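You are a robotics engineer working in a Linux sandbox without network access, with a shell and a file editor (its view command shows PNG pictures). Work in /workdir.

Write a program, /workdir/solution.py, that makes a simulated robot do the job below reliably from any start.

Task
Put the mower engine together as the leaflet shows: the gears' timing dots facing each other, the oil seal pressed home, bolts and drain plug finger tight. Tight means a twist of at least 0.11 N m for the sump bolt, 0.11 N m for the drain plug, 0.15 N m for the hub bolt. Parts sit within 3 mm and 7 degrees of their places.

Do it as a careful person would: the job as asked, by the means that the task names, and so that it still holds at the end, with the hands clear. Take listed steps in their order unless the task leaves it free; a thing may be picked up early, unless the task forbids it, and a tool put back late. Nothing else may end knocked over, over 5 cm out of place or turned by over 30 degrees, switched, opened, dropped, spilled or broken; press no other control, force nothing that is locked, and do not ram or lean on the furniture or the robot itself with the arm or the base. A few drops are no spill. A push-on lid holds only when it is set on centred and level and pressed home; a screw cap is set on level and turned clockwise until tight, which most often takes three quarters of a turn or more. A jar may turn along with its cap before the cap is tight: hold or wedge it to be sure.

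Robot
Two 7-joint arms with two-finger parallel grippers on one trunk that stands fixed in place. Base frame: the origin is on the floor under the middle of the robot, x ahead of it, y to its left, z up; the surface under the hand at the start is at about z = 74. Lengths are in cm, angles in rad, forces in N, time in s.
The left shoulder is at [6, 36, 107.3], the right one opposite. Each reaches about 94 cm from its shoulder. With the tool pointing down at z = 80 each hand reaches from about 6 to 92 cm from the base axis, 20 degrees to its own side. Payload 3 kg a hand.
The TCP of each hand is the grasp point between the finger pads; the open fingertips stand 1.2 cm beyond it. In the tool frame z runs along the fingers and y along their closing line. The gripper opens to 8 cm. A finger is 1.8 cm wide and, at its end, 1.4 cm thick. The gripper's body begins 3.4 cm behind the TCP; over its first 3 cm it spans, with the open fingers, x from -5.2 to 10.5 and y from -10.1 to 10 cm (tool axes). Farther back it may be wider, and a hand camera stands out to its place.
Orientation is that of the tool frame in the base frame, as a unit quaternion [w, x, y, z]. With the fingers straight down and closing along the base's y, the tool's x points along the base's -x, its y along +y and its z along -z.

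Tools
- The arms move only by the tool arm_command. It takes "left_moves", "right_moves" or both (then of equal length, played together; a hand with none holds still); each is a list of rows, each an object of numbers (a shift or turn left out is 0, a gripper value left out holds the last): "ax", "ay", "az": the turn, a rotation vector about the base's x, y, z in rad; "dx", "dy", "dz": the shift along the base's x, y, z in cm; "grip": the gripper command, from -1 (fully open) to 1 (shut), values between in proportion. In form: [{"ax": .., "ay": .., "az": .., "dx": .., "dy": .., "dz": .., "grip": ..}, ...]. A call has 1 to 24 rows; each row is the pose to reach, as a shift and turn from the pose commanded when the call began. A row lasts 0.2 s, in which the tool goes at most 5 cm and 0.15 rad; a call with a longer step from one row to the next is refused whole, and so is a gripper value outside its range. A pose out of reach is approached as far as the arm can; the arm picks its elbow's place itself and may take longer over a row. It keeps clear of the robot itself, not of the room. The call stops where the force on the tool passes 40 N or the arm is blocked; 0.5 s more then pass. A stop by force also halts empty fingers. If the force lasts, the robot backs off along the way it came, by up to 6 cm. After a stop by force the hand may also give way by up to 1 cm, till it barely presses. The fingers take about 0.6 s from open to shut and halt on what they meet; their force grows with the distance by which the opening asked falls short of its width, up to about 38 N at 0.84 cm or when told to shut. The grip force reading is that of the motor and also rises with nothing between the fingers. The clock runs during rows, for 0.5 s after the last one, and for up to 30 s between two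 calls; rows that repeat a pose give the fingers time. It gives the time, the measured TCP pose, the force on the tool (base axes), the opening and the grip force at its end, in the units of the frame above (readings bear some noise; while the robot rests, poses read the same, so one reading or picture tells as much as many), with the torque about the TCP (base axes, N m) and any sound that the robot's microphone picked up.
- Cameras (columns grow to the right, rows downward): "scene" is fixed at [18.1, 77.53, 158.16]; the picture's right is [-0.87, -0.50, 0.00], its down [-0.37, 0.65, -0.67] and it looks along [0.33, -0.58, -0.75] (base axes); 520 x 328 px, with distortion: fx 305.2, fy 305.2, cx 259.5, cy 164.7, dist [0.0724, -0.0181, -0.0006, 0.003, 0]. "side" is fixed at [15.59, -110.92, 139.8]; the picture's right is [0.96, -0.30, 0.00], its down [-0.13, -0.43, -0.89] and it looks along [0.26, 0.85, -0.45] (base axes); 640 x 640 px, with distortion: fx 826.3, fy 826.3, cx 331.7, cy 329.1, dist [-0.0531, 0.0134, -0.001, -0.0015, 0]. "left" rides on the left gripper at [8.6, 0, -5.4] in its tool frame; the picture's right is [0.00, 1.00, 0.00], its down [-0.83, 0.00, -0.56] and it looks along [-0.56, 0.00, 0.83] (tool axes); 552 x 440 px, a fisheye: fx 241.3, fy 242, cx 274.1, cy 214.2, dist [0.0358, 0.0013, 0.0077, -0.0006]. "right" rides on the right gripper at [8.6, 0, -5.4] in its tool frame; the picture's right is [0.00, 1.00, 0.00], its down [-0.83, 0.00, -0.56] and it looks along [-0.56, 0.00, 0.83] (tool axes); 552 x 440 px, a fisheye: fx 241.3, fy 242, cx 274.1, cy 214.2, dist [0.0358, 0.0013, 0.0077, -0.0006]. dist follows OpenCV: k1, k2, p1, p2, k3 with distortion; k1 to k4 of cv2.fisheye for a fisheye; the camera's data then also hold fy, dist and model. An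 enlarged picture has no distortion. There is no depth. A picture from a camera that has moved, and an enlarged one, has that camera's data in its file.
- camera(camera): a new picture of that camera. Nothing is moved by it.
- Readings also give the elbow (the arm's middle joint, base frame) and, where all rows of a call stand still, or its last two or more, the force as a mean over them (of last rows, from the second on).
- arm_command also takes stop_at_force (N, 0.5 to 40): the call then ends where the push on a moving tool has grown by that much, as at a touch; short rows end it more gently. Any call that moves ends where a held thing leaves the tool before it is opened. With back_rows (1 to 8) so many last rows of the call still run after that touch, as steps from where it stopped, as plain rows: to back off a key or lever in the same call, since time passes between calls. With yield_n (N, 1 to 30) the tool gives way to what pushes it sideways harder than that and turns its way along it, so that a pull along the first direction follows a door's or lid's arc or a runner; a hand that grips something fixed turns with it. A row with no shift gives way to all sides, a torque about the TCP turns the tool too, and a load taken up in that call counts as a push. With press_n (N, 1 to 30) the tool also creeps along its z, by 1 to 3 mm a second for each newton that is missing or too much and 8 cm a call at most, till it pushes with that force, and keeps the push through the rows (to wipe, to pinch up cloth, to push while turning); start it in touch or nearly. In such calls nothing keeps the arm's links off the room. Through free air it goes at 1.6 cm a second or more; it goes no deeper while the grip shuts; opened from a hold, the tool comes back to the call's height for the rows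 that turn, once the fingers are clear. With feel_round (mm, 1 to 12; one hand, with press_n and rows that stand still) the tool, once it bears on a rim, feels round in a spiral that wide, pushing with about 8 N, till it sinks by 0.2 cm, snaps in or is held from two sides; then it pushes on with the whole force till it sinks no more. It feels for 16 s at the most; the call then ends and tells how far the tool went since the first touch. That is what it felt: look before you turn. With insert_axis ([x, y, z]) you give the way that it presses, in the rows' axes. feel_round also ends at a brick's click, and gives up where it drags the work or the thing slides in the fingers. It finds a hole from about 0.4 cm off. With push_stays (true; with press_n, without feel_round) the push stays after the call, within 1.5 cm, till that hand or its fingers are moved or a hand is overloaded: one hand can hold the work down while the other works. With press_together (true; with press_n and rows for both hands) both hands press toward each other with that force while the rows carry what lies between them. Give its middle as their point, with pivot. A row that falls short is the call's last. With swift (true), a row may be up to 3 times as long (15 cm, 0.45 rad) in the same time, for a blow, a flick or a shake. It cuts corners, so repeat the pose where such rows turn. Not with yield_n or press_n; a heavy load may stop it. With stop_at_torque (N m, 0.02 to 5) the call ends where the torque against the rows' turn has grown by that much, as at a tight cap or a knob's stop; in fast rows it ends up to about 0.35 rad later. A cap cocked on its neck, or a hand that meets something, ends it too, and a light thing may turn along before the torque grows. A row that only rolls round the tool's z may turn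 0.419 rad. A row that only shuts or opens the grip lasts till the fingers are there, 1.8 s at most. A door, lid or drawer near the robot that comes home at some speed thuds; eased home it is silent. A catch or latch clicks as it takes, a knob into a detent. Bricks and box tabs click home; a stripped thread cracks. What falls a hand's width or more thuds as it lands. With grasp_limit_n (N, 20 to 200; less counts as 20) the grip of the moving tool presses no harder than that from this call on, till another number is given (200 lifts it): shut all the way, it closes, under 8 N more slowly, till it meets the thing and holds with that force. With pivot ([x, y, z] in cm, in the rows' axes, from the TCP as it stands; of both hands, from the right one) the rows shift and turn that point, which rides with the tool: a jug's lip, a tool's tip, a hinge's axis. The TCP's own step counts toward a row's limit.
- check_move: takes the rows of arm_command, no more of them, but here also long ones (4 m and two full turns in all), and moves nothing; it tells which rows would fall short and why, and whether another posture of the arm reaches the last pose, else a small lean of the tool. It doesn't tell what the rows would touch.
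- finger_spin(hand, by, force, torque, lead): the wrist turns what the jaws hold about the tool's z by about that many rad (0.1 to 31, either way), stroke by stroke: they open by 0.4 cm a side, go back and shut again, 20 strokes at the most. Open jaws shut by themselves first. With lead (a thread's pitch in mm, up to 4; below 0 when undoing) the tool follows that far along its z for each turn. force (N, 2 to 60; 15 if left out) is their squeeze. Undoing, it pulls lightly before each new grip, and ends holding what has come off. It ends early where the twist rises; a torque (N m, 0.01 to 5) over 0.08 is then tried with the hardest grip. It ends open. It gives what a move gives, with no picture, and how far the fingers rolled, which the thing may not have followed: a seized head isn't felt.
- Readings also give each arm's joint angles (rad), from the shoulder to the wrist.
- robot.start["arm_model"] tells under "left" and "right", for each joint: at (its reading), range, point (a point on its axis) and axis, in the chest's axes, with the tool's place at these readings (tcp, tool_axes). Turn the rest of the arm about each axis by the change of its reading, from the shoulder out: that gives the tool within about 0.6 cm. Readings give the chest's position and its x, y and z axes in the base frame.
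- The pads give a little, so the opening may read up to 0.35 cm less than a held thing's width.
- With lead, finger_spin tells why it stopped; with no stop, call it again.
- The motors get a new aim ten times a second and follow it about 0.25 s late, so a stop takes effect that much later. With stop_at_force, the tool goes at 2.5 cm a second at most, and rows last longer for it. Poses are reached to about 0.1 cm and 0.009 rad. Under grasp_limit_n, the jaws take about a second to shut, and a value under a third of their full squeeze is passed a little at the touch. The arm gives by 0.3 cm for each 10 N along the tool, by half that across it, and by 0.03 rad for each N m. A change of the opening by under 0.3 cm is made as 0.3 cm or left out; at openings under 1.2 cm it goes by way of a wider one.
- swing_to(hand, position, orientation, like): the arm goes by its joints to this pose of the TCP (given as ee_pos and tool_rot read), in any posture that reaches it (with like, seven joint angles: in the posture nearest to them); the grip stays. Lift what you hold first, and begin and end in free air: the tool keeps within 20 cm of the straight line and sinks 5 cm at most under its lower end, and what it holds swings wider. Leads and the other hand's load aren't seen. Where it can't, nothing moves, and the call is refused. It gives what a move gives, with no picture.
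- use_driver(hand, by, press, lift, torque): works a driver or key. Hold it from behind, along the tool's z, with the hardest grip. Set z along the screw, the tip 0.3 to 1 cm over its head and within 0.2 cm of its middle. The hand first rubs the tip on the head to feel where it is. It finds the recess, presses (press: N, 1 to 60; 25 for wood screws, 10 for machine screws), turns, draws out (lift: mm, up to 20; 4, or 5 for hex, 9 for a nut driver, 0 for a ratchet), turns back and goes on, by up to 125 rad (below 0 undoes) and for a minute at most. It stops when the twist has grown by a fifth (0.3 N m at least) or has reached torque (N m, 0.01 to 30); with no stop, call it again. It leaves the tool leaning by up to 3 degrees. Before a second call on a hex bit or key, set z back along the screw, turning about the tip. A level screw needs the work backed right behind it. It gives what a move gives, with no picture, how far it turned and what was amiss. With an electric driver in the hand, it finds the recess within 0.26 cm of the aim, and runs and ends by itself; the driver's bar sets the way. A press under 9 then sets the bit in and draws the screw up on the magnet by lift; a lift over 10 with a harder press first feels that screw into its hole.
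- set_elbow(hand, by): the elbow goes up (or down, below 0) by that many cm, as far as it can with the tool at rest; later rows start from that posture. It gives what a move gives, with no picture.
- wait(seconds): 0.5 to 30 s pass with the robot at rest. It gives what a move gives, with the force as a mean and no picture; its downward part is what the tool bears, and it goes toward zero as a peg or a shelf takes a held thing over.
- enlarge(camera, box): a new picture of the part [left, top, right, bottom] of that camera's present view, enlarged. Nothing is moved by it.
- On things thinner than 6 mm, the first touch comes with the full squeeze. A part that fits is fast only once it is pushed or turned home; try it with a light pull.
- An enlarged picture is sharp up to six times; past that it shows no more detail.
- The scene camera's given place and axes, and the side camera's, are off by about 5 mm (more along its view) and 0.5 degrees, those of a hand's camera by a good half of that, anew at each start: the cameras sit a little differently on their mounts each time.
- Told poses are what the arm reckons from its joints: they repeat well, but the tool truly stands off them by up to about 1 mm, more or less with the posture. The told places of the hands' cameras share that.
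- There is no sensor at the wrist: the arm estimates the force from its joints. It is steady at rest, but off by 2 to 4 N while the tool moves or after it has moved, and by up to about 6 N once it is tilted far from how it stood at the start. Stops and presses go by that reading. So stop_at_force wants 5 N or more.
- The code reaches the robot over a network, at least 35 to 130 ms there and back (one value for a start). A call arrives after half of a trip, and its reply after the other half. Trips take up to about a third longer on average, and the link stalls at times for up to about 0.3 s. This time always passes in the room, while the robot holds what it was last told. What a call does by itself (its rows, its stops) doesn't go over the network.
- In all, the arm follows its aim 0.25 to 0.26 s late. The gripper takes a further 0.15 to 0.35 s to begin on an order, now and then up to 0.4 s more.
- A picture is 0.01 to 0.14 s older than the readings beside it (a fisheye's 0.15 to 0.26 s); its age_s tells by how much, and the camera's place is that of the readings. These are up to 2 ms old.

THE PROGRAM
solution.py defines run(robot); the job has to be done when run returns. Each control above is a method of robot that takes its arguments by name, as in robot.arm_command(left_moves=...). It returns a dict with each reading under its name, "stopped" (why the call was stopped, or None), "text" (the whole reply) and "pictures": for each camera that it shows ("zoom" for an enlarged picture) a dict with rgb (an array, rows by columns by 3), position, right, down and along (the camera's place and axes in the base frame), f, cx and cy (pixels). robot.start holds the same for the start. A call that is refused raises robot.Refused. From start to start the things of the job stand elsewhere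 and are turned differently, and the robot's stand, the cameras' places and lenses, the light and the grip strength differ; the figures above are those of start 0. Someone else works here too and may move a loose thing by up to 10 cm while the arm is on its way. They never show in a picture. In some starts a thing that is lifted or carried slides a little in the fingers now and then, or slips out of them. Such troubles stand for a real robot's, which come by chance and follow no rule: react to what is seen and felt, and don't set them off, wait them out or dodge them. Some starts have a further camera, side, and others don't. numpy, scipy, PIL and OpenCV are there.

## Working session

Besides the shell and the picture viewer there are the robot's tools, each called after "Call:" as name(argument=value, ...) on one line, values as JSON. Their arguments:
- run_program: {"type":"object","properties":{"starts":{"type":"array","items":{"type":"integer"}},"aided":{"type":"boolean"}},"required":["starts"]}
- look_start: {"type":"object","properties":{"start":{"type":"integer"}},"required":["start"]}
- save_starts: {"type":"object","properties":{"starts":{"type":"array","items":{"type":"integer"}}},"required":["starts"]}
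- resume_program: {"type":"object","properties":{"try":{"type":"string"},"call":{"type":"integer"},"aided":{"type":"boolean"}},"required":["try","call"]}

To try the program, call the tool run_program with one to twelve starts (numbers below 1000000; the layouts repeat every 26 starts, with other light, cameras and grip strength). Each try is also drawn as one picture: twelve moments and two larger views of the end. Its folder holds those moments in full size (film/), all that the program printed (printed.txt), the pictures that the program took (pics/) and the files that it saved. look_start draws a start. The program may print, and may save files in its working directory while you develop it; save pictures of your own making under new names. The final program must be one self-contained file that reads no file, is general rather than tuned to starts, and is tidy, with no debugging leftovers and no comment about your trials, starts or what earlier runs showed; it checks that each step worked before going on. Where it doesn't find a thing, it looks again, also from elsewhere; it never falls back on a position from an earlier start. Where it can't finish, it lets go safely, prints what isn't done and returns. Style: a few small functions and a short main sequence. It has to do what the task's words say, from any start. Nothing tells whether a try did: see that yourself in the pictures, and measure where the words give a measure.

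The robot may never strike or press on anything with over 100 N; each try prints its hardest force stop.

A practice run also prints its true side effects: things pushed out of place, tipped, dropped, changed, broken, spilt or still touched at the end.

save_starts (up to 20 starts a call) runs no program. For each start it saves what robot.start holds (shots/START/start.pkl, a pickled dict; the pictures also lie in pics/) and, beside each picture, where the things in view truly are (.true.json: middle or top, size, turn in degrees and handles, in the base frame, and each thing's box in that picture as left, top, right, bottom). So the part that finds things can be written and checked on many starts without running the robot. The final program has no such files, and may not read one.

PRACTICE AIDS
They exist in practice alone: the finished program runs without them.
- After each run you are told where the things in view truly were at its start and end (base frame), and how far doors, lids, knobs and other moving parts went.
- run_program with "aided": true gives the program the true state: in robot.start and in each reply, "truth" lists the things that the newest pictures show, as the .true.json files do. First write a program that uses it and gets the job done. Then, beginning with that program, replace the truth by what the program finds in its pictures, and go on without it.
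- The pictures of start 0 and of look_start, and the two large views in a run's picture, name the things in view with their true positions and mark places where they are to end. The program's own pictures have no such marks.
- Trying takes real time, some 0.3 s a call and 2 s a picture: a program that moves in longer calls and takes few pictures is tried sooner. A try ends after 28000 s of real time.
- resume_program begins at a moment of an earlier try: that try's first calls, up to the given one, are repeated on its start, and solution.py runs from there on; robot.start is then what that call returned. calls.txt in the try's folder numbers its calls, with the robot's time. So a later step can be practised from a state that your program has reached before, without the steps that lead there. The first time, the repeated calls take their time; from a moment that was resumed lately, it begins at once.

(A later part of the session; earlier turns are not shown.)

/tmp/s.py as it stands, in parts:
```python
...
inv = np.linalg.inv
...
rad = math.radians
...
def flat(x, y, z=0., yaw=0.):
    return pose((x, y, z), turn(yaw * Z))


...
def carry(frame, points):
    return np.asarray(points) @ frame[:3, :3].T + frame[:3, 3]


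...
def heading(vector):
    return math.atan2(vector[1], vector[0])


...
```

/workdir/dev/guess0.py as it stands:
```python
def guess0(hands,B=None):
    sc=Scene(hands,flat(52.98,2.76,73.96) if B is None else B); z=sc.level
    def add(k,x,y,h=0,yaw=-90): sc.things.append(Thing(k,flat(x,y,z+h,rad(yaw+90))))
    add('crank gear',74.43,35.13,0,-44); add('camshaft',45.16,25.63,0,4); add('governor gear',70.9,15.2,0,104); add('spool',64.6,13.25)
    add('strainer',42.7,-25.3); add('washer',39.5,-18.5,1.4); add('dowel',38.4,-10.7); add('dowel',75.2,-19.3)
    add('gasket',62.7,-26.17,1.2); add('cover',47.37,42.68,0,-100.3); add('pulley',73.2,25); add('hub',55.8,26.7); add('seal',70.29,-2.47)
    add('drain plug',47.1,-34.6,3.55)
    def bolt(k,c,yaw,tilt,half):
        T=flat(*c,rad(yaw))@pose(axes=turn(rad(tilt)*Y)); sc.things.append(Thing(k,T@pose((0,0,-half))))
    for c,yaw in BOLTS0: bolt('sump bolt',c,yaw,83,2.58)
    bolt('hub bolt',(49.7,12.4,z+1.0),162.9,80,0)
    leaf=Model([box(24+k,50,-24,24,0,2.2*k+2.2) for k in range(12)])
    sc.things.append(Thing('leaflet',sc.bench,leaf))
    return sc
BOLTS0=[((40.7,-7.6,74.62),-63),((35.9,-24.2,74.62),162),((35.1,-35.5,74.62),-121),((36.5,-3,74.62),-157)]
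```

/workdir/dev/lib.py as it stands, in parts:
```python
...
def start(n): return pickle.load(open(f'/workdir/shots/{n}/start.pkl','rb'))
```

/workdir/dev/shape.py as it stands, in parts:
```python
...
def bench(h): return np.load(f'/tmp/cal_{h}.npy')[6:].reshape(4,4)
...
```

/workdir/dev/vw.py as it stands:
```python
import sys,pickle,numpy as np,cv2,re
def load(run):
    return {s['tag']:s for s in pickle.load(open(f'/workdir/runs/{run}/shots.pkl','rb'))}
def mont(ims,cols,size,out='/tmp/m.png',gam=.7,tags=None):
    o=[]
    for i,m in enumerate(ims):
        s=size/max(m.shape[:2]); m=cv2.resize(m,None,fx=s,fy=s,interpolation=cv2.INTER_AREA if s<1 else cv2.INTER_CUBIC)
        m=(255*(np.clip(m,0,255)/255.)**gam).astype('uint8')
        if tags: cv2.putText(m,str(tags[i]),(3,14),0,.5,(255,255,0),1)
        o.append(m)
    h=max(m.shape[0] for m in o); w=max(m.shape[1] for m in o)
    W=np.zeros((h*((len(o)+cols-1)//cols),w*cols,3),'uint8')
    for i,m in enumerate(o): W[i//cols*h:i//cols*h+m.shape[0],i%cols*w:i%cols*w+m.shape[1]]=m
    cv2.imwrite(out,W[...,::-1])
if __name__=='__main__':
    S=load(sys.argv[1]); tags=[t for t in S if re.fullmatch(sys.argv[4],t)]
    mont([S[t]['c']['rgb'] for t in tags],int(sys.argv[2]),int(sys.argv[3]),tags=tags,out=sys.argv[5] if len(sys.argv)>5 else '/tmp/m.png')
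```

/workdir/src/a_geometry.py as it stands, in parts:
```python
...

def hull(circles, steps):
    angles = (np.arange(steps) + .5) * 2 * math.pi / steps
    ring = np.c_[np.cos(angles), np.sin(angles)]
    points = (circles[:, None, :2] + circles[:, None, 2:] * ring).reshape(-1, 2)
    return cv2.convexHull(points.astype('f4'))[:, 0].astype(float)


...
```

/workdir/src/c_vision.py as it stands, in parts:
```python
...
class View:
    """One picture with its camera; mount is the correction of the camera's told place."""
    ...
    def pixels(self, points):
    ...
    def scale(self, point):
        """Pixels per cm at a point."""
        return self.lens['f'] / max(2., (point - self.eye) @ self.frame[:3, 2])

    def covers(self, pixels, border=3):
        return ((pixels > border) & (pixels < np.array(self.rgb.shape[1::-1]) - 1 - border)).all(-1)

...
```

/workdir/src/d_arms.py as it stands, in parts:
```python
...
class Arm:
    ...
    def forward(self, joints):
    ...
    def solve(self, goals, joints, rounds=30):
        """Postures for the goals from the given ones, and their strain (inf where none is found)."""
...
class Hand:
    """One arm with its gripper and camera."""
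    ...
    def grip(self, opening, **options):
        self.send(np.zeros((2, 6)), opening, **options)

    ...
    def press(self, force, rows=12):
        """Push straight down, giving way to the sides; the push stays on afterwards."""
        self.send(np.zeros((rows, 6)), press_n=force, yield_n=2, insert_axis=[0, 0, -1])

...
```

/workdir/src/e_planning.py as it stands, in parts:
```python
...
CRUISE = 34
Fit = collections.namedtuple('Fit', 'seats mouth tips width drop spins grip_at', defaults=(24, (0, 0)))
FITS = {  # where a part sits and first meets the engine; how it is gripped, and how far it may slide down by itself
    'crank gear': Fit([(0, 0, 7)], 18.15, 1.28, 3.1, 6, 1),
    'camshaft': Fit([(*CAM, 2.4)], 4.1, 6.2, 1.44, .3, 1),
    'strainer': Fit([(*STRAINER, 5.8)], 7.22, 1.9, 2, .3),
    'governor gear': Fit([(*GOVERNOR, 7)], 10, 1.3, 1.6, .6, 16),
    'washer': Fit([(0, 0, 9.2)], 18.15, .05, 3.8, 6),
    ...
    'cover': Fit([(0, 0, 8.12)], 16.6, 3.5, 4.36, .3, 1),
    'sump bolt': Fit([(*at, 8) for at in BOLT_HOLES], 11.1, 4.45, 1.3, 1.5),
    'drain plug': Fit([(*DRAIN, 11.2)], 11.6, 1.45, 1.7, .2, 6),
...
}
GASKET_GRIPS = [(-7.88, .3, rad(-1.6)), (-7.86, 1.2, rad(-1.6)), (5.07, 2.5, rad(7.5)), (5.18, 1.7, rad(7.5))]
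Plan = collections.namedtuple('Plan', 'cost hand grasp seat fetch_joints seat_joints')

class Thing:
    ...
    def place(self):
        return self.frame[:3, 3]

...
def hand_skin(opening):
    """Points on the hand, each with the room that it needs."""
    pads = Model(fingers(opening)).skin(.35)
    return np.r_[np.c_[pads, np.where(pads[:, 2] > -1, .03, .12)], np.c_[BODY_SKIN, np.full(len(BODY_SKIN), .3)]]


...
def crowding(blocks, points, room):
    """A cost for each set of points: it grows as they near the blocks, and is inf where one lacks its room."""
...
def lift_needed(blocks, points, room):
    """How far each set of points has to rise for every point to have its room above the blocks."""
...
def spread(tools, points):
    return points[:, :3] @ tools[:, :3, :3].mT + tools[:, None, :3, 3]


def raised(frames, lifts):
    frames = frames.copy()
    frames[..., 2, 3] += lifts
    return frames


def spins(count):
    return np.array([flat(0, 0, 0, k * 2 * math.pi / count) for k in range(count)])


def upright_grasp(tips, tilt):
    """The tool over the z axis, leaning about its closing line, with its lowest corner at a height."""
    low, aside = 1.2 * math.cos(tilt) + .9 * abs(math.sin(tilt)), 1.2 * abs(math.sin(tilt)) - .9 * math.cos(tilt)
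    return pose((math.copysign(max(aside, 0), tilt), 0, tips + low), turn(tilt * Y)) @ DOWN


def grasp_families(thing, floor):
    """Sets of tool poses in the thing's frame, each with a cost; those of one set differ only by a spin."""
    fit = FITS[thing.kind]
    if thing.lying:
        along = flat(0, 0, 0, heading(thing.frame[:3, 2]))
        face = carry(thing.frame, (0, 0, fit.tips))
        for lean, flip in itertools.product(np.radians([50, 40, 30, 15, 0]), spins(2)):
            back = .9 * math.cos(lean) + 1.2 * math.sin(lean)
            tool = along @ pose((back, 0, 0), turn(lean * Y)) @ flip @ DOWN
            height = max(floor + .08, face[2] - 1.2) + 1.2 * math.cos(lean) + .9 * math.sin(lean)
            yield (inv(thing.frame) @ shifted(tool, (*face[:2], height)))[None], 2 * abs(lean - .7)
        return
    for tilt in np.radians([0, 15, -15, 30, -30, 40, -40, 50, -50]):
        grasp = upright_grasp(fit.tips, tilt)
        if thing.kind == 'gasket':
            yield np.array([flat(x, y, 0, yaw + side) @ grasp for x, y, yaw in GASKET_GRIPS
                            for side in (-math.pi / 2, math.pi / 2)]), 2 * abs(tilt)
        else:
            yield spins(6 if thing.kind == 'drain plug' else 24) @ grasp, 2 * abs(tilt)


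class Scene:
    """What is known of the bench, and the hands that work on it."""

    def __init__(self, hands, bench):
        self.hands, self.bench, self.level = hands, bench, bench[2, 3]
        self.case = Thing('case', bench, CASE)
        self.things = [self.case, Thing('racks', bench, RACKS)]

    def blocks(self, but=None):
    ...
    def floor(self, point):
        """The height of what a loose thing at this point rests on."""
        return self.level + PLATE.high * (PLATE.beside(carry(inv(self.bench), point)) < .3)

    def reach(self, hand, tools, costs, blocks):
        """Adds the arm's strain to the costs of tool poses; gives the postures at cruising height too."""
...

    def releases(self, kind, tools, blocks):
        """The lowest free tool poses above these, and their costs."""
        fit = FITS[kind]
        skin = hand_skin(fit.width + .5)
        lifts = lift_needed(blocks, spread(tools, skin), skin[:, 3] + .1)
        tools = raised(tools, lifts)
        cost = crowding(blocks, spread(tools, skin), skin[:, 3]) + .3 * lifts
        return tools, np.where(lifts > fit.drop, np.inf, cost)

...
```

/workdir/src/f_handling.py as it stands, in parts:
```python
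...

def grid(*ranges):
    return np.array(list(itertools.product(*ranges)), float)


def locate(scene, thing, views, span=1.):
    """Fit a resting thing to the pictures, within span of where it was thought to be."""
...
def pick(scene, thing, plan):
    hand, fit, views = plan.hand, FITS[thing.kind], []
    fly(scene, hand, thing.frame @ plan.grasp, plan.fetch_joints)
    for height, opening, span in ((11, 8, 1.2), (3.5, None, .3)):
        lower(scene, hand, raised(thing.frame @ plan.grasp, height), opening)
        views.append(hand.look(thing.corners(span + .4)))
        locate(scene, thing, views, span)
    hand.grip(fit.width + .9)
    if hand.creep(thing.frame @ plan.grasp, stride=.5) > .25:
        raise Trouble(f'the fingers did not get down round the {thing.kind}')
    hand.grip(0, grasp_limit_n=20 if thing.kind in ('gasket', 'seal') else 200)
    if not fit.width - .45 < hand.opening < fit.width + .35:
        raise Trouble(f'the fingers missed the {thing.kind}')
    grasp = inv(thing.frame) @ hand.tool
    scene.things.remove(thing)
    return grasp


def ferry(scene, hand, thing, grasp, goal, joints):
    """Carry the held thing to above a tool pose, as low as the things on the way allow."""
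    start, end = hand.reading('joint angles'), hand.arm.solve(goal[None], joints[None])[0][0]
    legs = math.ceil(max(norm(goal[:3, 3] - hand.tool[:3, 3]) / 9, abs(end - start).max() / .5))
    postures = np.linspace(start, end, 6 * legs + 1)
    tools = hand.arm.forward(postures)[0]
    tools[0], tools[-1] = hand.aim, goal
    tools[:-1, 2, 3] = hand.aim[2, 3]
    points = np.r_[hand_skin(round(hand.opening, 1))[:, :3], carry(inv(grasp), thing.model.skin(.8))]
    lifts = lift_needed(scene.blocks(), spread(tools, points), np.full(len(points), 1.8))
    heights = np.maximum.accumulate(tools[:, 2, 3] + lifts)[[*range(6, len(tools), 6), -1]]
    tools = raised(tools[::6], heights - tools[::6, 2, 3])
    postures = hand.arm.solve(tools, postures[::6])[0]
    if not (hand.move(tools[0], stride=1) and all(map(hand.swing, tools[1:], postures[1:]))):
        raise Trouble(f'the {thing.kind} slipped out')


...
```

View /tmp/m.png

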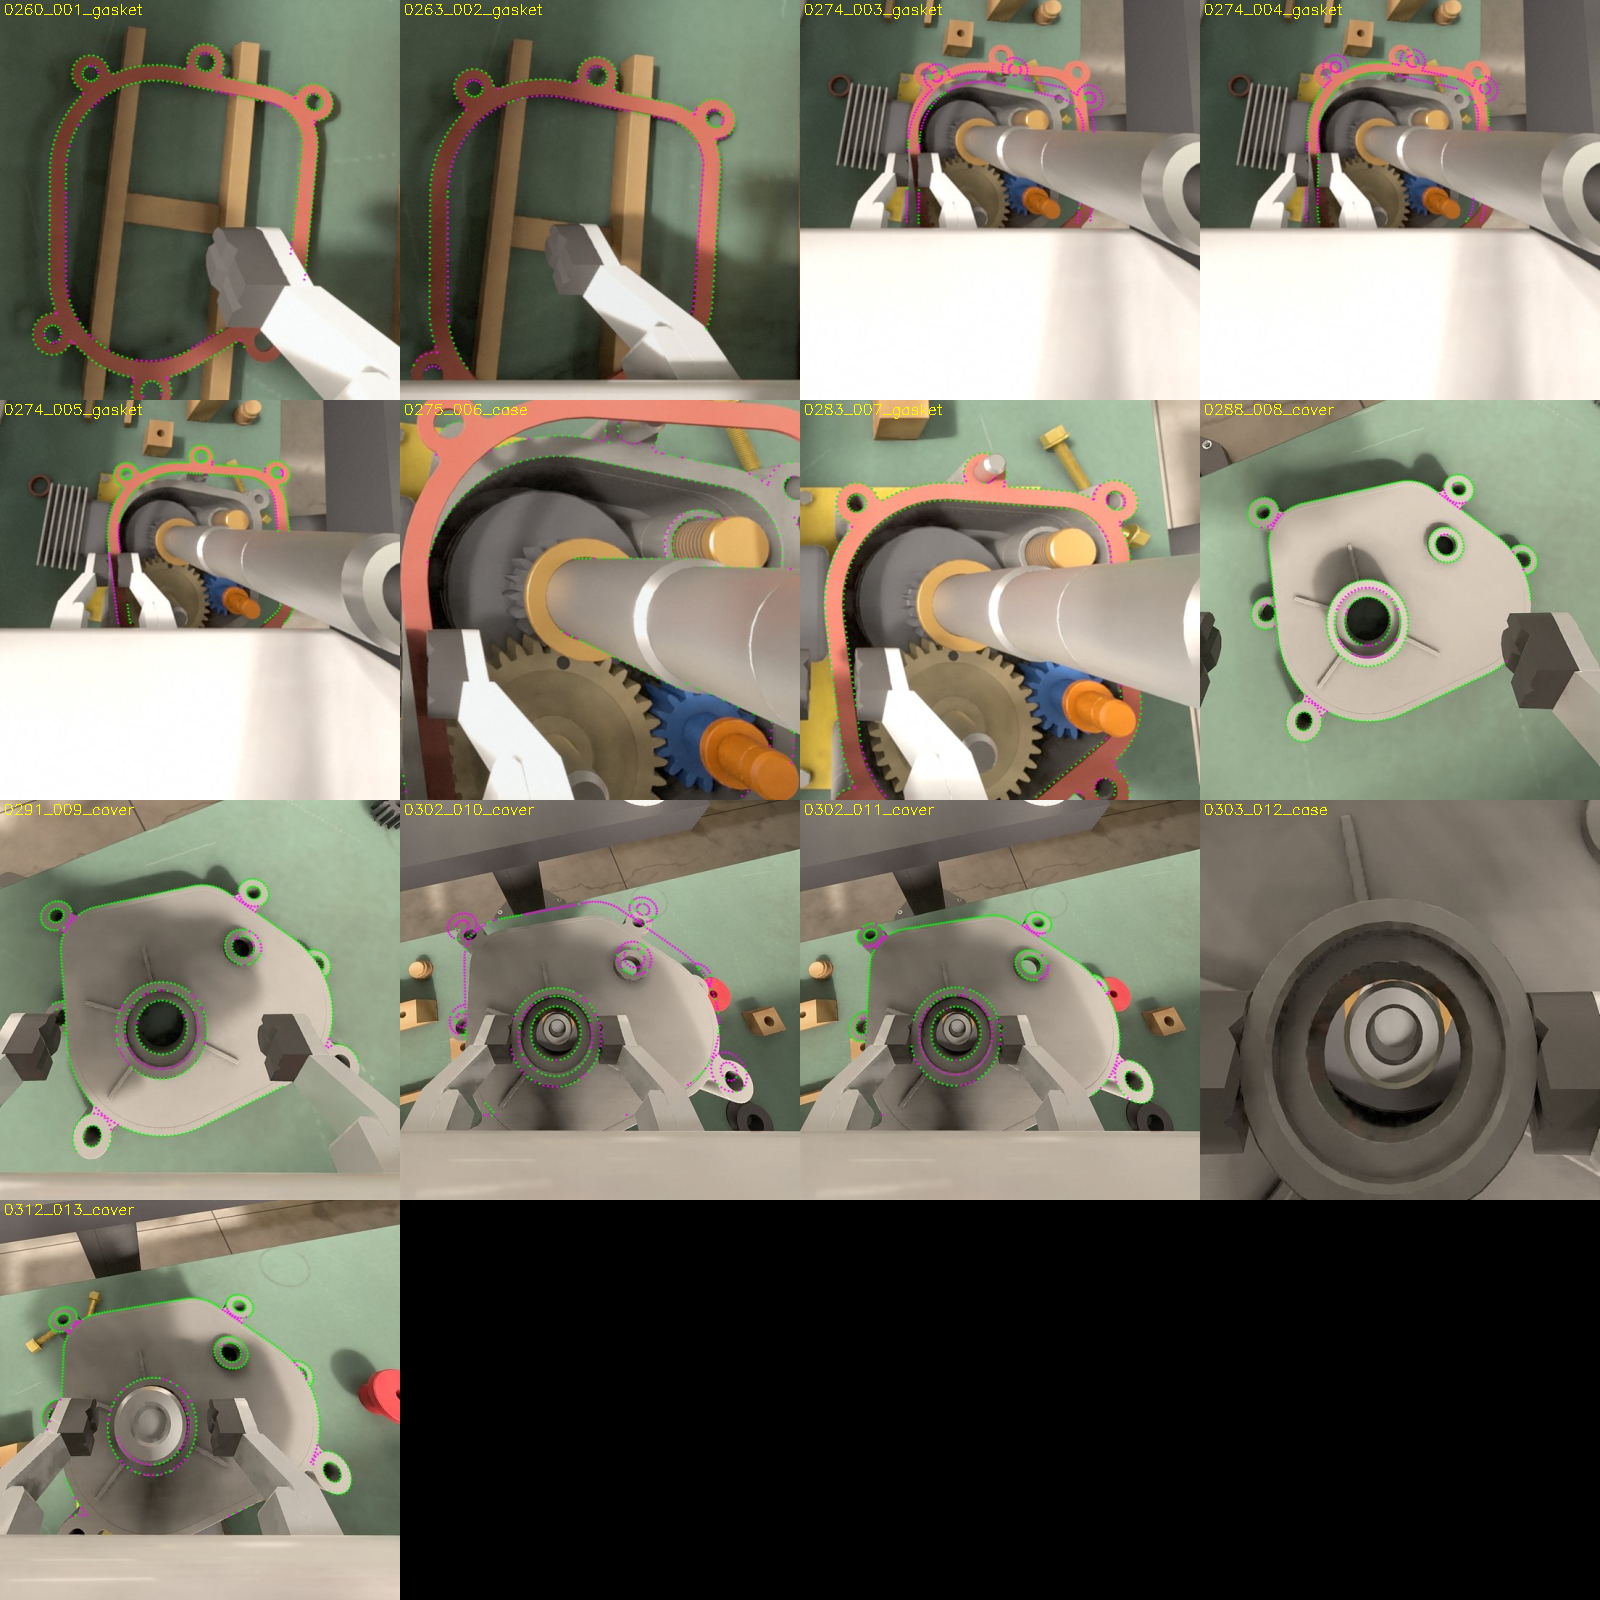

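```bash
cd /workdir
python3 - <<'E'
p='/workdir/src/e_planning.py'; s=open(p).read()
a=s.index('def grasp_families'); b=s.index('class Scene')
s=s[:a]+'''def standing_grasps(thing):
    fit = FITS[thing.kind]
    for tilt in np.radians([0, 15, -15, 30, -30, 40, -40, 50, -50]):
        grasp = upright_grasp(fit.tips, tilt)
        if thing.kind == 'gasket':
            tools = np.array([flat(*at, 0, side * math.pi / 2) @ grasp for at in GASKET_GRIPS for side in (-1, 1)])
        else:
            tools = spins(6 if thing.kind == 'drain plug' else 24) @ grasp
        sag = .6 * abs(tools[:, :3, 1] @ np.cross(COVER_WEIGHT, Z)) * (thing.kind == 'cover')
        yield Grasps(tools, 2 * abs(tilt) + sag, fit.width, fit.width + .9)


def lying_grasps(thing, floor, anyhow):
    """Grasps by the shank or the head that lean towards the head; anyhow adds those fit only to shift the bolt."""
    shank, flange = thing.model.prisms[1:3]
    bed = flat(*thing.place[:2], floor + .08, heading(thing.frame[:3, 2]))
    local, width = inv(bed) @ thing.frame, 2 * shank.radius
    crest, face = carry(local, (0, 0, flange.low))[0] - flange.radius * local[2, 2], carry(local, (0, 0, flange.high))

    def both_ways(x, z, lean, skew=0.):
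        return inv(local) @ flat(x, 0, z, skew) @ upright_grasp(0, lean) @ spins(2)

    for lean in np.radians([50, 40, 30, 15, 0] + [-15, -30, -45] * anyhow):
        low_corner = carry(upright_grasp(0, lean), (-.9, 0, 1.2))[0]
        ahead = low_corner + (2 * flange.radius - .2) * max(0, math.tan(lean))
        if anyhow or shank.high > 4:
            yield Grasps(both_ways(crest - ahead - .2, 0, lean), 1.5 * abs(lean - .3), width, width + .9)
        for skew in np.radians([-45, -25, 25, 45]) if anyhow else ():
            opening = width / math.cos(skew) + 1.8 * abs(math.tan(skew)) + .9
            yield Grasps(both_ways(crest - ahead - .8, 0, lean, skew), 2 + abs(lean) + abs(skew), width, opening)
        if lean > 0:
            x, z = face[0] + .1 + 1.8 * math.cos(lean) - low_corner, max(0, face[2] - 1.8 * math.sin(lean))
            head = FITS[thing.kind].width
            yield Grasps(both_ways(x, z, lean), 1 + 1.5 * abs(lean - .6), head, head + .9)
    length = thing.model.height
    for lean in np.radians([0, -20, 20, -40, 40]) if anyhow else ():
        yield Grasps(both_ways(length / 2, 0, lean, math.pi / 2), 2 + abs(lean), length, length + 1.2)


'''+s[b:]
s=s.replace("GASKET_GRIPS = [(-7.88, .3, rad(-1.6)), (-7.86, 1.2, rad(-1.6)), (5.07, 2.5, rad(7.5)), (5.18, 1.7, rad(7.5))]","GASKET_GRIPS, COVER_WEIGHT = [(-7.88, .3), (-7.86, 1.2), (5.07, 2.5)], (-1.6, 2.4, 0)\nGrasps = collections.namedtuple('Grasps', 'tools cost width opening')")
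s=s.replace("'cost hand grasp seat fetch_joints seat_joints'","'cost hand grasp width opening fetch_joints seat seat_joints'")
s=s.replace("'seats mouth tips width drop spins grip_at', defaults=(24, (0, 0))","'seats mouth tips width drop spins', defaults=(24,)")
s=s.replace("11.1, 4.45, 1.3, 1.5)","11.1, 4.45, 1.3, 2.)")
a=s.index('    def releases')
s=s[:a]+'''    def releases(self, tools, width, drop, blocks):
        """The lowest free tool poses above these, and their costs."""
        skin = hand_skin(width + .5)
        lifts = lift_needed(blocks, spread(tools, skin), skin[:, 3] + .1)
        tools = raised(tools, lifts)
        cost = crowding(blocks, spread(tools, skin), skin[:, 3]) + .3 * lifts
        return tools, np.where(lifts > drop, np.inf, cost)

    def fetches(self, thing, anyhow=False):
        """For each hand and each set of grasps: what they cost, and the postures above them."""
        blocks = self.blocks(thing if thing.lying else None)
        families = lying_grasps(thing, self.floor(thing.place), anyhow) if thing.lying else standing_grasps(thing)
        for grasps in families:
            tools, skin = thing.frame @ grasps.tools, hand_skin(grasps.opening)
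            crowd = grasps.cost + crowding(blocks, spread(tools, skin), skin[:, 3])
            for hand in self.hands:
                yield hand, grasps, *self.reach(hand, tools, crowd, blocks)

    def plan(self, thing, seat):
        """The best way for one hand to bring a thing to a seat, or None."""
        fit, blocks, best = FITS[thing.kind], self.blocks(thing), Plan(np.inf, *[None] * 7)
        for hand, grasps, fetch, joints in self.fetches(thing):
            if fetch.min() < best.cost:
                count = len(fetch) if fit.spins == 1 else 2 if thing.lying else 1
                some = np.repeat([k for k in fetch.argsort()[:count] if fetch[k] < best.cost], fit.spins)
                tools = seat @ np.tile(spins(fit.spins), (len(some) // fit.spins, 1, 1)) @ grasps.tools[some]
                tools, cost = self.releases(tools, grasps.width, fit.drop, blocks)
                cost, end_joints = self.reach(hand, tools, cost + fetch[some], blocks)
                k = cost.argmin()
                if cost[k] < best.cost:
                    grasp = grasps.tools[some[k]]
                    best = Plan(cost[k], hand, grasp, *grasps[2:], joints[some[k]], tools[k] @ inv(grasp), end_joints[k])
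        return best if best.hand else None
'''
open(p,'w').write(s)
p='/workdir/src/f_handling.py'; s=open(p).read()
s=s.replace("hand, fit, views = plan.hand, FITS[thing.kind], []","hand, views = plan.hand, []")
s=s.replace("hand.grip(fit.width + .9)","hand.grip(plan.opening)")
s=s.replace("fit.width - .45 < hand.opening < fit.width + .35","plan.width - .45 < hand.opening < plan.width + .35")
open(p,'w').write(s)
E
cat dev/p1.py; cat > dev/p2.py <<'E'
from lib import *
exec(open('/workdir/dev/guess0.py').read())
class R: start=start(0)
hands=[Hand(R,n,dict(R.start)) for n in ('left','right')]
sc=guess0(hands)
for t in list(sc.things):
    if t.kind in ('crank gear','camshaft','governor gear','spool','strainer','washer','dowel','gasket'): sc.things.remove(t)
    if t.kind=='cover': t.frame=sc.bench@flat(0,0,8.12); t.seated=True
for t in sc.things:
    if t.kind=='sump bolt':
        for k in range(4):
            t0=time.time(); p=sc.plan(t,sc.bench@flat(*FITS[t.kind].seats[k]))
            if not p: print(t.place,k,'none',time.time()-t0); continue
            a,b=t.frame@p.grasp,p.seat@p.grasp
            print(t.place,k,round(p.cost,2),p.hand.name,p.width,'pick z',a[:3,2],'x',a[:3,0],'put z',b[:3,2],'x',b[:3,0],'seat z',round(p.seat[2,3]-sc.level,2),round(time.time()-t0,1))
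    if t.lying:
        best=sorted((f.min(),h.name,g.width,round(g.opening,2),(t.frame@g.tools[f.argmin()])[:3,2].round(2).tolist()) for h,g,f,j in sc.fetches(t,True))
        print(t.kind,t.place,best[:3])
E
sed -i 's/((36.5,-3,74.62),-157)/((38.5,-2.5,74.62),165)/; s/((35.9,-24.2,74.62),162)/((35.9,-24.2,74.62),6)/' dev/guess0.py; cd dev && python3 p2.py
```

```text
from lib import *
class R: start=start(0)
rd=dict(R.start); hands=[Hand(R,n,rd) for n in ('left','right')]
exec(open('/workdir/dev/guess0.py').read())
sc=guess0(hands)
def desc(T): 
    z=T[:3,2]; return f'{T[:3,3]-sc.bench[:3,3]} tilt {np.degrees(np.arccos(-z[2])):.0f} cam side {np.degrees(heading(T[:3,0])):.0f} camz {T[2,0]:.2f}'
for kind,fit in FITS.items():
    for s in fit.seats:
        th=[t for t in sc.things if t.kind==kind and not t.seated][0]
        seat=sc.bench@pose(s); t0=time.time(); p=sc.plan(th,seat)
        if p: print(f'{kind:14s} {time.time()-t0:.1f}s cost {p.cost:.2f} {p.hand.name} drop {p.seat[2,3]-seat[2,3]:.2f} | pick',desc(th.frame@p.grasp),'| put',desc(p.seat@p.grasp))
        else: print(kind,'NO PLAN')
        th.frame=seat; th.seated=True
[39.537 -5.318 74.306] 0 none 0.07011008262634277
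[39.537 -5.318 74.306] 1 none 0.06301665306091309
[39.537 -5.318 74.306] 2 none 0.060483455657958984
[39.537 -5.318 74.306] 3 none 0.06253385543823242
sump bolt [39.537 -5.318 74.306] [(np.float64(4.3316376610373934), 'left', np.float64(0.780000023094294), np.float64(2.6), [-0.01, 0.26, -0.97]), (np.float64(4.373100058824787), 'right', np.float64(0.780000023094294), np.float64(3.8), [0.08, 0.25, -0.97]), (np.float64(4.610633307501722), 'right', np.float64(0.780000023094294), np.float64(2.6), [-0.01, 0.26, -0.97])]
[ 33.353 -24.468  74.306] 0 3.54 left 0.780000023094294 pick z [ 0.  0. -1.] x [ 0.995  0.105 -0.   ] put z [ 0.702  0.702 -0.122] x [0.086 0.086 0.993] seat z 9.19 0.9
[ 33.353 -24.468  74.306] 1 2.8 left 0.780000023094294 pick z [-0.257 -0.027 -0.966] x [-0.961 -0.101  0.259] put z [-0.803 -0.464 -0.375] x [ 0.324  0.187 -0.927] seat z 9.47 1.2
[ 33.353 -24.468  74.306] 2 3.02 right 0.780000023094294 pick z [-0.257 -0.027 -0.966] x [-0.961 -0.101  0.259] put z [-0.656  0.656 -0.375] x [ 0.265 -0.265 -0.927] seat z 9.47 1.1
[ 33.353 -24.468  74.306] 3 3.84 left 0.780000023094294 pick z [-0.257 -0.027 -0.966] x [-0.961 -0.101  0.259] put z [ 0.24  -0.896 -0.375] x [-0.097  0.362 -0.927] seat z 9.47 0.8
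sump bolt [ 33.353 -24.468  74.306] [(np.float64(1.3815087061265388), 'left', np.float64(0.780000023094294), np.float64(1.68), [-0.26, -0.03, -0.97]), (np.float64(1.5389220739580314), 'right', np.float64(0.780000023094294), np.float64(1.68), [-0.26, -0.03, -0.97]), (np.float64(1.7972063607406557), 'left', np.float64(0.780000023094294), np.float64(1.68), [0.0, 0.0, -1.0])]
[ 36.419 -33.305  74.306] 0 3.37 right 1.3 pick z [ 0.133  0.222 -0.966] x [-0.497 -0.828 -0.259] put z [ 0.464 -0.803 -0.375] x [ 0.187 -0.324  0.927] seat z 8.0 0.9
[ 36.419 -33.305  74.306] 1 2.99 left 0.780000023094294 pick z [-0. -0. -1.] x [0.515 0.857 0.   ] put z [-0.86  -0.496 -0.122] x [ 0.106  0.061 -0.993] seat z 9.19 1.2
[ 36.419 -33.305  74.306] 2 3.19 right 1.3 pick z [ 0.133  0.222 -0.966] x [-0.497 -0.828 -0.259] put z [-0.896  0.24  -0.375] x [-0.362  0.097  0.927] seat z 8.0 1.2
[ 36.419 -33.305  74.306] 3 3.21 right 1.3 pick z [ 0.133  0.222 -0.966] x [-0.497 -0.828 -0.259] put z [ 0.24  -0.896 -0.375] x [ 0.097 -0.362  0.927] seat z 8.0 0.9
sump bolt [ 36.419 -33.305  74.306] [(np.float64(1.3549351529971112), 'left', np.float64(0.780000023094294), np.float64(1.68), [-0.0, -0.0, -1.0]), (np.float64(1.9112929111979484), 'left', np.float64(0.780000023094294), np.float64(1.68), [-0.13, -0.22, -0.97]), (np.float64(1.9751570556626108), 'right', np.float64(0.780000023094294), np.float64(1.68), [0.13, 0.22, -0.97])]
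[40.974 -3.163 74.306] 0 2.07 left 1.3 pick z [ 0.25  -0.067 -0.966] x [-0.933  0.25  -0.259] put z [-0.24   0.896 -0.375] x [-0.097  0.362  0.927] seat z 8.0 1.0
[40.974 -3.163 74.306] 1 2.08 left 1.3 pick z [ 0.25  -0.067 -0.966] x [-0.933  0.25  -0.259] put z [-0.896 -0.24  -0.375] x [-0.362 -0.097  0.927] seat z 8.0 1.5
[40.974 -3.163 74.306] 2 2.16 right 1.3 pick z [ 0.25  -0.067 -0.966] x [-0.933  0.25  -0.259] put z [-0.896  0.24  -0.375] x [-0.362  0.097  0.927] seat z 8.0 1.3
[40.974 -3.163 74.306] 3 2.18 right 1.3 pick z [ 0.25  -0.067 -0.966] x [-0.933  0.25  -0.259] put z [ 0.24  -0.896 -0.375] x [ 0.097 -0.362  0.927] seat z 8.0 1.0
sump bolt [40.974 -3.163 74.306] [(np.float64(1.4436236596809364), 'left', np.float64(0.780000023094294), np.float64(1.68), [0.25, -0.07, -0.97]), (np.float64(1.4878886232213353), 'right', np.float64(0.780000023094294), np.float64(1.68), [0.25, -0.07, -0.97]), (np.float64(1.9541570999348366), 'left', 1.3, 2.2, [0.25, -0.07, -0.97])]
hub bolt [49.7  12.4  74.96] [(np.float64(inf), 'left', np.float64(0.9599999989276734), np.float64(1.86), [-0.68, 0.21, -0.71]), (np.float64(inf), 'left', np.float64(0.9599999989276734), np.float64(1.86), [-0.48, 0.15, -0.87]), (np.float64(inf), 'left', np.float64(0.9599999989276734), np.float64(1.86), [-0.25, 0.08, -0.97])]
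```

```bash
cd /workdir && python3 - <<'E'
p='/workdir/src/e_planning.py'; s=open(p).read()
a=s.index('def lying_grasps'); b=s.index('class Scene')
s=s[:a]+'''def lying_grasps(thing, floor):
    """Grasps of a bolt, by its shank or its head, that leave its tip free."""
    shank, flange = thing.model.prisms[1:3]
    local = inv(flat(*thing.place[:2], floor + .08, heading(thing.frame[:3, 2]))) @ thing.frame
    crest, face = carry(local, (0, 0, flange.low))[0] - flange.radius * local[2, 2], carry(local, (0, 0, flange.high))
    for lean in np.radians([50, 40, 30, 15, 0]):
        grasps = upright_grasp(0, lean) @ spins(2)
        corner = carry(grasps[0], (-.9, 0, 1.2))[0]
        if shank.high > 4:
            x = crest - .2 - corner - (2 * flange.radius - .2) * math.tan(lean)
            yield Grasps(inv(local) @ flat(x, 0) @ grasps, 2 * abs(lean - .4), 2 * shank.radius, 2 * shank.radius + .9)
        if lean:
            x, z = face[0] + .1 + 1.8 * math.cos(lean) - corner, max(0, face[2] - 1.8 * math.sin(lean))
            width = FITS[thing.kind].width
            yield Grasps(inv(local) @ flat(x, 0, z) @ grasps, 1.5 + 2 * abs(lean - .6), width, width + .9)


def rough_grasps(thing, floor):
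    """Grasps from all sides of a lying thing, good enough to shift it."""
    skin, length = carry(thing.frame, thing.model.skin(.2)), thing.model.height
    ways = np.r_[grid([.4, .8], [0, -15, 15, -30, 30, -45, 45], [0, -15, 15, -30, 30, -45, 45], [0, 180]),
                 grid([.5], [90], [0, -20, 20, -40, 40], [0, 180])]
    share, (skew, lean, flip) = ways[:, 0], np.radians(ways[:, 1:]).T
    tools = np.array([flat(*carry(thing.frame, length * at * Z)[:2], floor + .08, heading(thing.frame[:3, 2]) + yaw)
                      @ upright_grasp(0, tilt) for at, yaw, tilt in zip(share, skew + flip, lean)])
    x, y, z = np.moveaxis(spread(inv(tools), skin), -1, 0)
    between = (abs(x) < 1.05) & (z < 1.35)
    low, high = np.where(between, y, 9).min(1), np.where(between, y, -9).max(1)
    tools[:, :3, 3] += tools[:, :3, 1] * ((low + high) / 2)[:, None]
    openings = np.ceil((high - low + .55) / .3) * .3
    costs = 2 + 3 * abs(np.sin(2 * skew)) + abs(lean) + 3 * abs(share - .4)
    for opening in np.unique(openings[(openings > 1) & (openings < 8)]):
        some = openings == opening
        yield Grasps(inv(thing.frame) @ tools[some], costs[some], None, opening)


'''+s[b:]
s=s.replace('''    def releases(self, tools, width, drop, blocks):
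        """The lowest free tool poses above these, and their costs."""
        skin = hand_skin(width + .5)
''','''    def releases(self, tools, fit, blocks):
        """The lowest free tool poses above these, and their costs."""
        skin = hand_skin(fit.width + .5)
''').replace('''+ .3 * lifts
        return tools, np.where(lifts > drop,''','''+ .3 * lifts + 3 * np.maximum(0, -tools[:, 2, 0] - .3)
        return tools, np.where(lifts > fit.drop,''').replace("self.releases(tools, grasps.width, fit.drop, blocks)","self.releases(tools, fit, blocks)")
s=s.replace('''        families = lying_grasps(thing, self.floor(thing.place), anyhow) if thing.lying else standing_grasps(thing)
''','''        floor = self.floor(thing.place)
        families = (rough_grasps if anyhow else lying_grasps)(thing, floor) if thing.lying else standing_grasps(thing)
''')
open(p,'w').write(s)
p='/workdir/src/f_handling.py'; s=open(p).read()
g='''def grid(*ranges):
    return np.array(list(itertools.product(*ranges)), float)


'''
s=s.replace(g,'')
s=s.replace('''    tools = hand.arm.forward(postures)[0]
    tools[0], tools[-1] = hand.aim, goal
    tools[:-1, 2, 3] = hand.aim[2, 3]
    points = np.r_[hand_skin(round(hand.opening, 1))[:, :3], carry(inv(grasp), thing.model.skin(.8))]
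    lifts = lift_needed(scene.blocks(), spread(tools, points), np.full(len(points), 1.8))
''','''    tools = hand.arm.forward(postures)[0]
    tools[0], tools[-1] = hand.aim, goal
    tools[:-1, 2, 3] = hand.aim[2, 3]
    points = np.r_[hand_skin(round(hand.opening, 1))[:, :3], carry(inv(grasp), thing.model.skin(.8))]
    balls = hand.arm.balls(hand.arm.solve(tools, postures)[0])
    lifts = np.maximum(lift_needed(scene.blocks(), spread(tools, points), np.full(len(points), 1.8)),
                       lift_needed(scene.blocks(), balls, np.full(balls.shape[1], 6.)))
''')
open(p,'w').write(s)
p='/workdir/src/a_geometry.py'; s=open(p).read()
s=s.replace('def hull(',g+'def hull(')
open(p,'w').write(s)
E
cd dev && time python3 p2.py | cut -c1-260
```

```text
[39.537 -5.318 74.306] 0 none 0.05934548377990723
[39.537 -5.318 74.306] 1 none 0.054557085037231445
[39.537 -5.318 74.306] 2 none 0.05658102035522461
[39.537 -5.318 74.306] 3 none 0.05485939979553223
sump bolt [39.537 -5.318 74.306] [(np.float64(6.272612377431803), 'left', None, np.float64(2.4), [-0.05, 0.25, -0.97]), (np.float64(6.367811880699446), 'left', None, np.float64(2.7), [0.01, 0.26, -0.97]), (np.float64(6.466094269809739), 'right', None, np.float
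[ 33.353 -24.468  74.306] 0 3.84 left 0.780000023094294 pick z [ 0.  0. -1.] x [ 0.995  0.105 -0.   ] put z [ 0.702  0.702 -0.122] x [0.086 0.086 0.993] seat z 9.19 0.8
[ 33.353 -24.468  74.306] 1 3.8 left 0.780000023094294 pick z [ 0.  0. -1.] x [ 0.995  0.105 -0.   ] put z [-0.86  -0.496 -0.122] x [-0.106 -0.061  0.993] seat z 9.19 1.0
[ 33.353 -24.468  74.306] 2 4.44 right 0.780000023094294 pick z [ 0.  0. -1.] x [ 0.995  0.105 -0.   ] put z [-0.702  0.702 -0.122] x [-0.086  0.086  0.993] seat z 9.19 1.1
[ 33.353 -24.468  74.306] 3 4.65 right 0.780000023094294 pick z [ 0.  0. -1.] x [ 0.995  0.105 -0.   ] put z [ 0.496 -0.86  -0.122] x [ 0.061 -0.106  0.993] seat z 9.19 0.8
sump bolt [ 33.353 -24.468  74.306] [(np.float64(2.9291304567454963), 'left', None, np.float64(1.5), [0.0, -0.0, -1.0]), (np.float64(3.4317634565394157), 'right', None, np.float64(1.5), [-0.26, -0.03, -0.97]), (np.float64(4.431799835815589), 'left', None, np.f
[ 36.419 -33.305  74.306] 0 4.03 right 1.3 pick z [ 0.133  0.222 -0.966] x [-0.497 -0.828 -0.259] put z [ 0.464 -0.803 -0.375] x [ 0.187 -0.324  0.927] seat z 8.0 0.9
[ 36.419 -33.305  74.306] 1 3.95 right 1.3 pick z [ 0.133  0.222 -0.966] x [-0.497 -0.828 -0.259] put z [ 0.464 -0.803 -0.375] x [ 0.187 -0.324  0.927] seat z 8.0 1.2
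[ 36.419 -33.305  74.306] 2 3.68 right 0.780000023094294 pick z [ 0.133  0.222 -0.966] x [-0.497 -0.828 -0.259] put z [-0.656  0.656 -0.375] x [-0.265  0.265  0.927] seat z 9.47 1.1
[ 36.419 -33.305  74.306] 3 3.73 right 0.780000023094294 pick z [ 0.133  0.222 -0.966] x [-0.497 -0.828 -0.259] put z [ 0.464 -0.803 -0.375] x [ 0.187 -0.324  0.927] seat z 9.47 0.9
sump bolt [ 36.419 -33.305  74.306] [(np.float64(2.965730981208922), 'left', None, np.float64(1.5), [0.0, 0.0, -1.0]), (np.float64(3.975763961961741), 'right', None, np.float64(1.5), [-0.13, -0.22, -0.97]), (np.float64(4.409165590635197), 'left', None, np.floa
[40.974 -3.163 74.306] 0 2.74 left 1.3 pick z [ 0.25  -0.067 -0.966] x [-0.933  0.25  -0.259] put z [-0.24   0.896 -0.375] x [-0.097  0.362  0.927] seat z 8.0 1.1
[40.974 -3.163 74.306] 1 2.75 left 1.3 pick z [ 0.25  -0.067 -0.966] x [-0.933  0.25  -0.259] put z [-0.896 -0.24  -0.375] x [-0.362 -0.097  0.927] seat z 8.0 1.5
[40.974 -3.163 74.306] 2 2.83 right 1.3 pick z [ 0.25  -0.067 -0.966] x [-0.933  0.25  -0.259] put z [-0.896  0.24  -0.375] x [-0.362  0.097  0.927] seat z 8.0 1.6
[40.974 -3.163 74.306] 3 2.85 right 1.3 pick z [ 0.25  -0.067 -0.966] x [-0.933  0.25  -0.259] put z [ 0.24  -0.896 -0.375] x [ 0.097 -0.362  0.927] seat z 8.0 1.1
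sump bolt [40.974 -3.163 74.306] [(np.float64(4.228044290741878), 'right', None, np.float64(2.4), [-0.0, -0.0, -1.0]), (np.float64(4.228171050728943), 'left', None, np.float64(2.4), [-0.0, -0.0, -1.0]), (np.float64(5.210318533974712), 'right', None, np.float64
hub bolt [49.7  12.4  74.96] [(np.float64(inf), 'left', None, np.float64(2.7), [0.48, -0.15, -0.87]), (np.float64(inf), 'left', None, np.float64(3.0), [0.0, 0.0, -1.0]), (np.float64(inf), 'left', None, np.float64(3.3), [-0.0, 0.0, -1.0])]
real	0m18.581s
user	0m29.385s
sys	0m0.233s
```

```bash
cd /workdir && cat dev/vw.py; ls runs/011_start0/pics | head -30; ls runs/011_start0/pics | wc -l; cat > dev/near.py <<'E'
"""near.py RUN x y z half : crops of all zoom pictures of a run that see a base-frame point"""
from lib import *
import os
def run_views(run):
    d=glob.glob(f'/workdir/runs/{run}*')[0]; out=[]
    for f in sorted(glob.glob(d+'/pics/*.json')):
        if f.endswith('true.json'): continue
        j=json.load(open(f)); im=f[:-5]+'.png'
        if not os.path.exists(im): im=f[:-5]+'.jpg'
        out.append((im,j))
    return out
if __name__=='__main__':
    P=np.array(list(map(float,sys.argv[2:5]))); h=float(sys.argv[5]); ims=[];tags=[]
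    for run in sys.argv[1].split(','):
      for im,j in run_views(run):
        if 'zoom' not in im: continue
        j=dict(j); j['rgb']=cv2.imread(im)[...,::-1]
        try: v=View(j,np.zeros(6))
        except Exception as e: print(im,j.keys(),e); break
        px=v.pixels(P)
        if v.covers(px,20) and v.scale(P)>12:
            s=int(h*v.scale(P)); ims.append(cv2.getRectSubPix(np.ascontiguousarray(v.rgb),(2*s,2*s),tuple(map(float,px)))); tags.append(run+' '+im.split('/')[-1])
    print(len(ims)); mont(ims[:16],4,400,gam=.7,tags=tags)
E
cd dev; python3 near.py 010,011 48 13 75.5 4.5
```

```text
import sys,pickle,numpy as np,cv2,re
def load(run):
    return {s['tag']:s for s in pickle.load(open(f'/workdir/runs/{run}/shots.pkl','rb'))}
def mont(ims,cols,size,out='/tmp/m.png',gam=.7,tags=None):
    o=[]
    for i,m in enumerate(ims):
        s=size/max(m.shape[:2]); m=cv2.resize(m,None,fx=s,fy=s,interpolation=cv2.INTER_AREA if s<1 else cv2.INTER_CUBIC)
        m=(255*(np.clip(m,0,255)/255.)**gam).astype('uint8')
        if tags: cv2.putText(m,str(tags[i]),(3,14),0,.5,(255,255,0),1)
        o.append(m)
    h=max(m.shape[0] for m in o); w=max(m.shape[1] for m in o)
    W=np.zeros((h*((len(o)+cols-1)//cols),w*cols,3),'uint8')
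    for i,m in enumerate(o): W[i//cols*h:i//cols*h+m.shape[0],i%cols*w:i%cols*w+m.shape[1]]=m
    cv2.imwrite(out,W[...,::-1])
if __name__=='__main__':
    S=load(sys.argv[1]); tags=[t for t in S if re.fullmatch(sys.argv[4],t)]
    mont([S[t]['c']['rgb'] for t in tags],int(sys.argv[2]),int(sys.argv[3]),tags=tags,out=sys.argv[5] if len(sys.argv)>5 else '/tmp/m.png')
000_left.json
000_left.png
000_right.json
000_right.png
000_scene.json
000_scene.png
000_side.json
000_side.png
005_zoom.json
005_zoom.png
008_zoom.json
008_zoom.png
013_zoom.json
013_zoom.png
020_zoom.json
020_zoom.png
024_zoom.json
024_zoom.png
029_zoom.json
029_zoom.png
035_zoom.json
035_zoom.png
039_zoom.json
039_zoom.png
049_zoom.json
049_zoom.png
050_zoom.json
050_zoom.png
053_scene.json
053_scene.png
162
15
```

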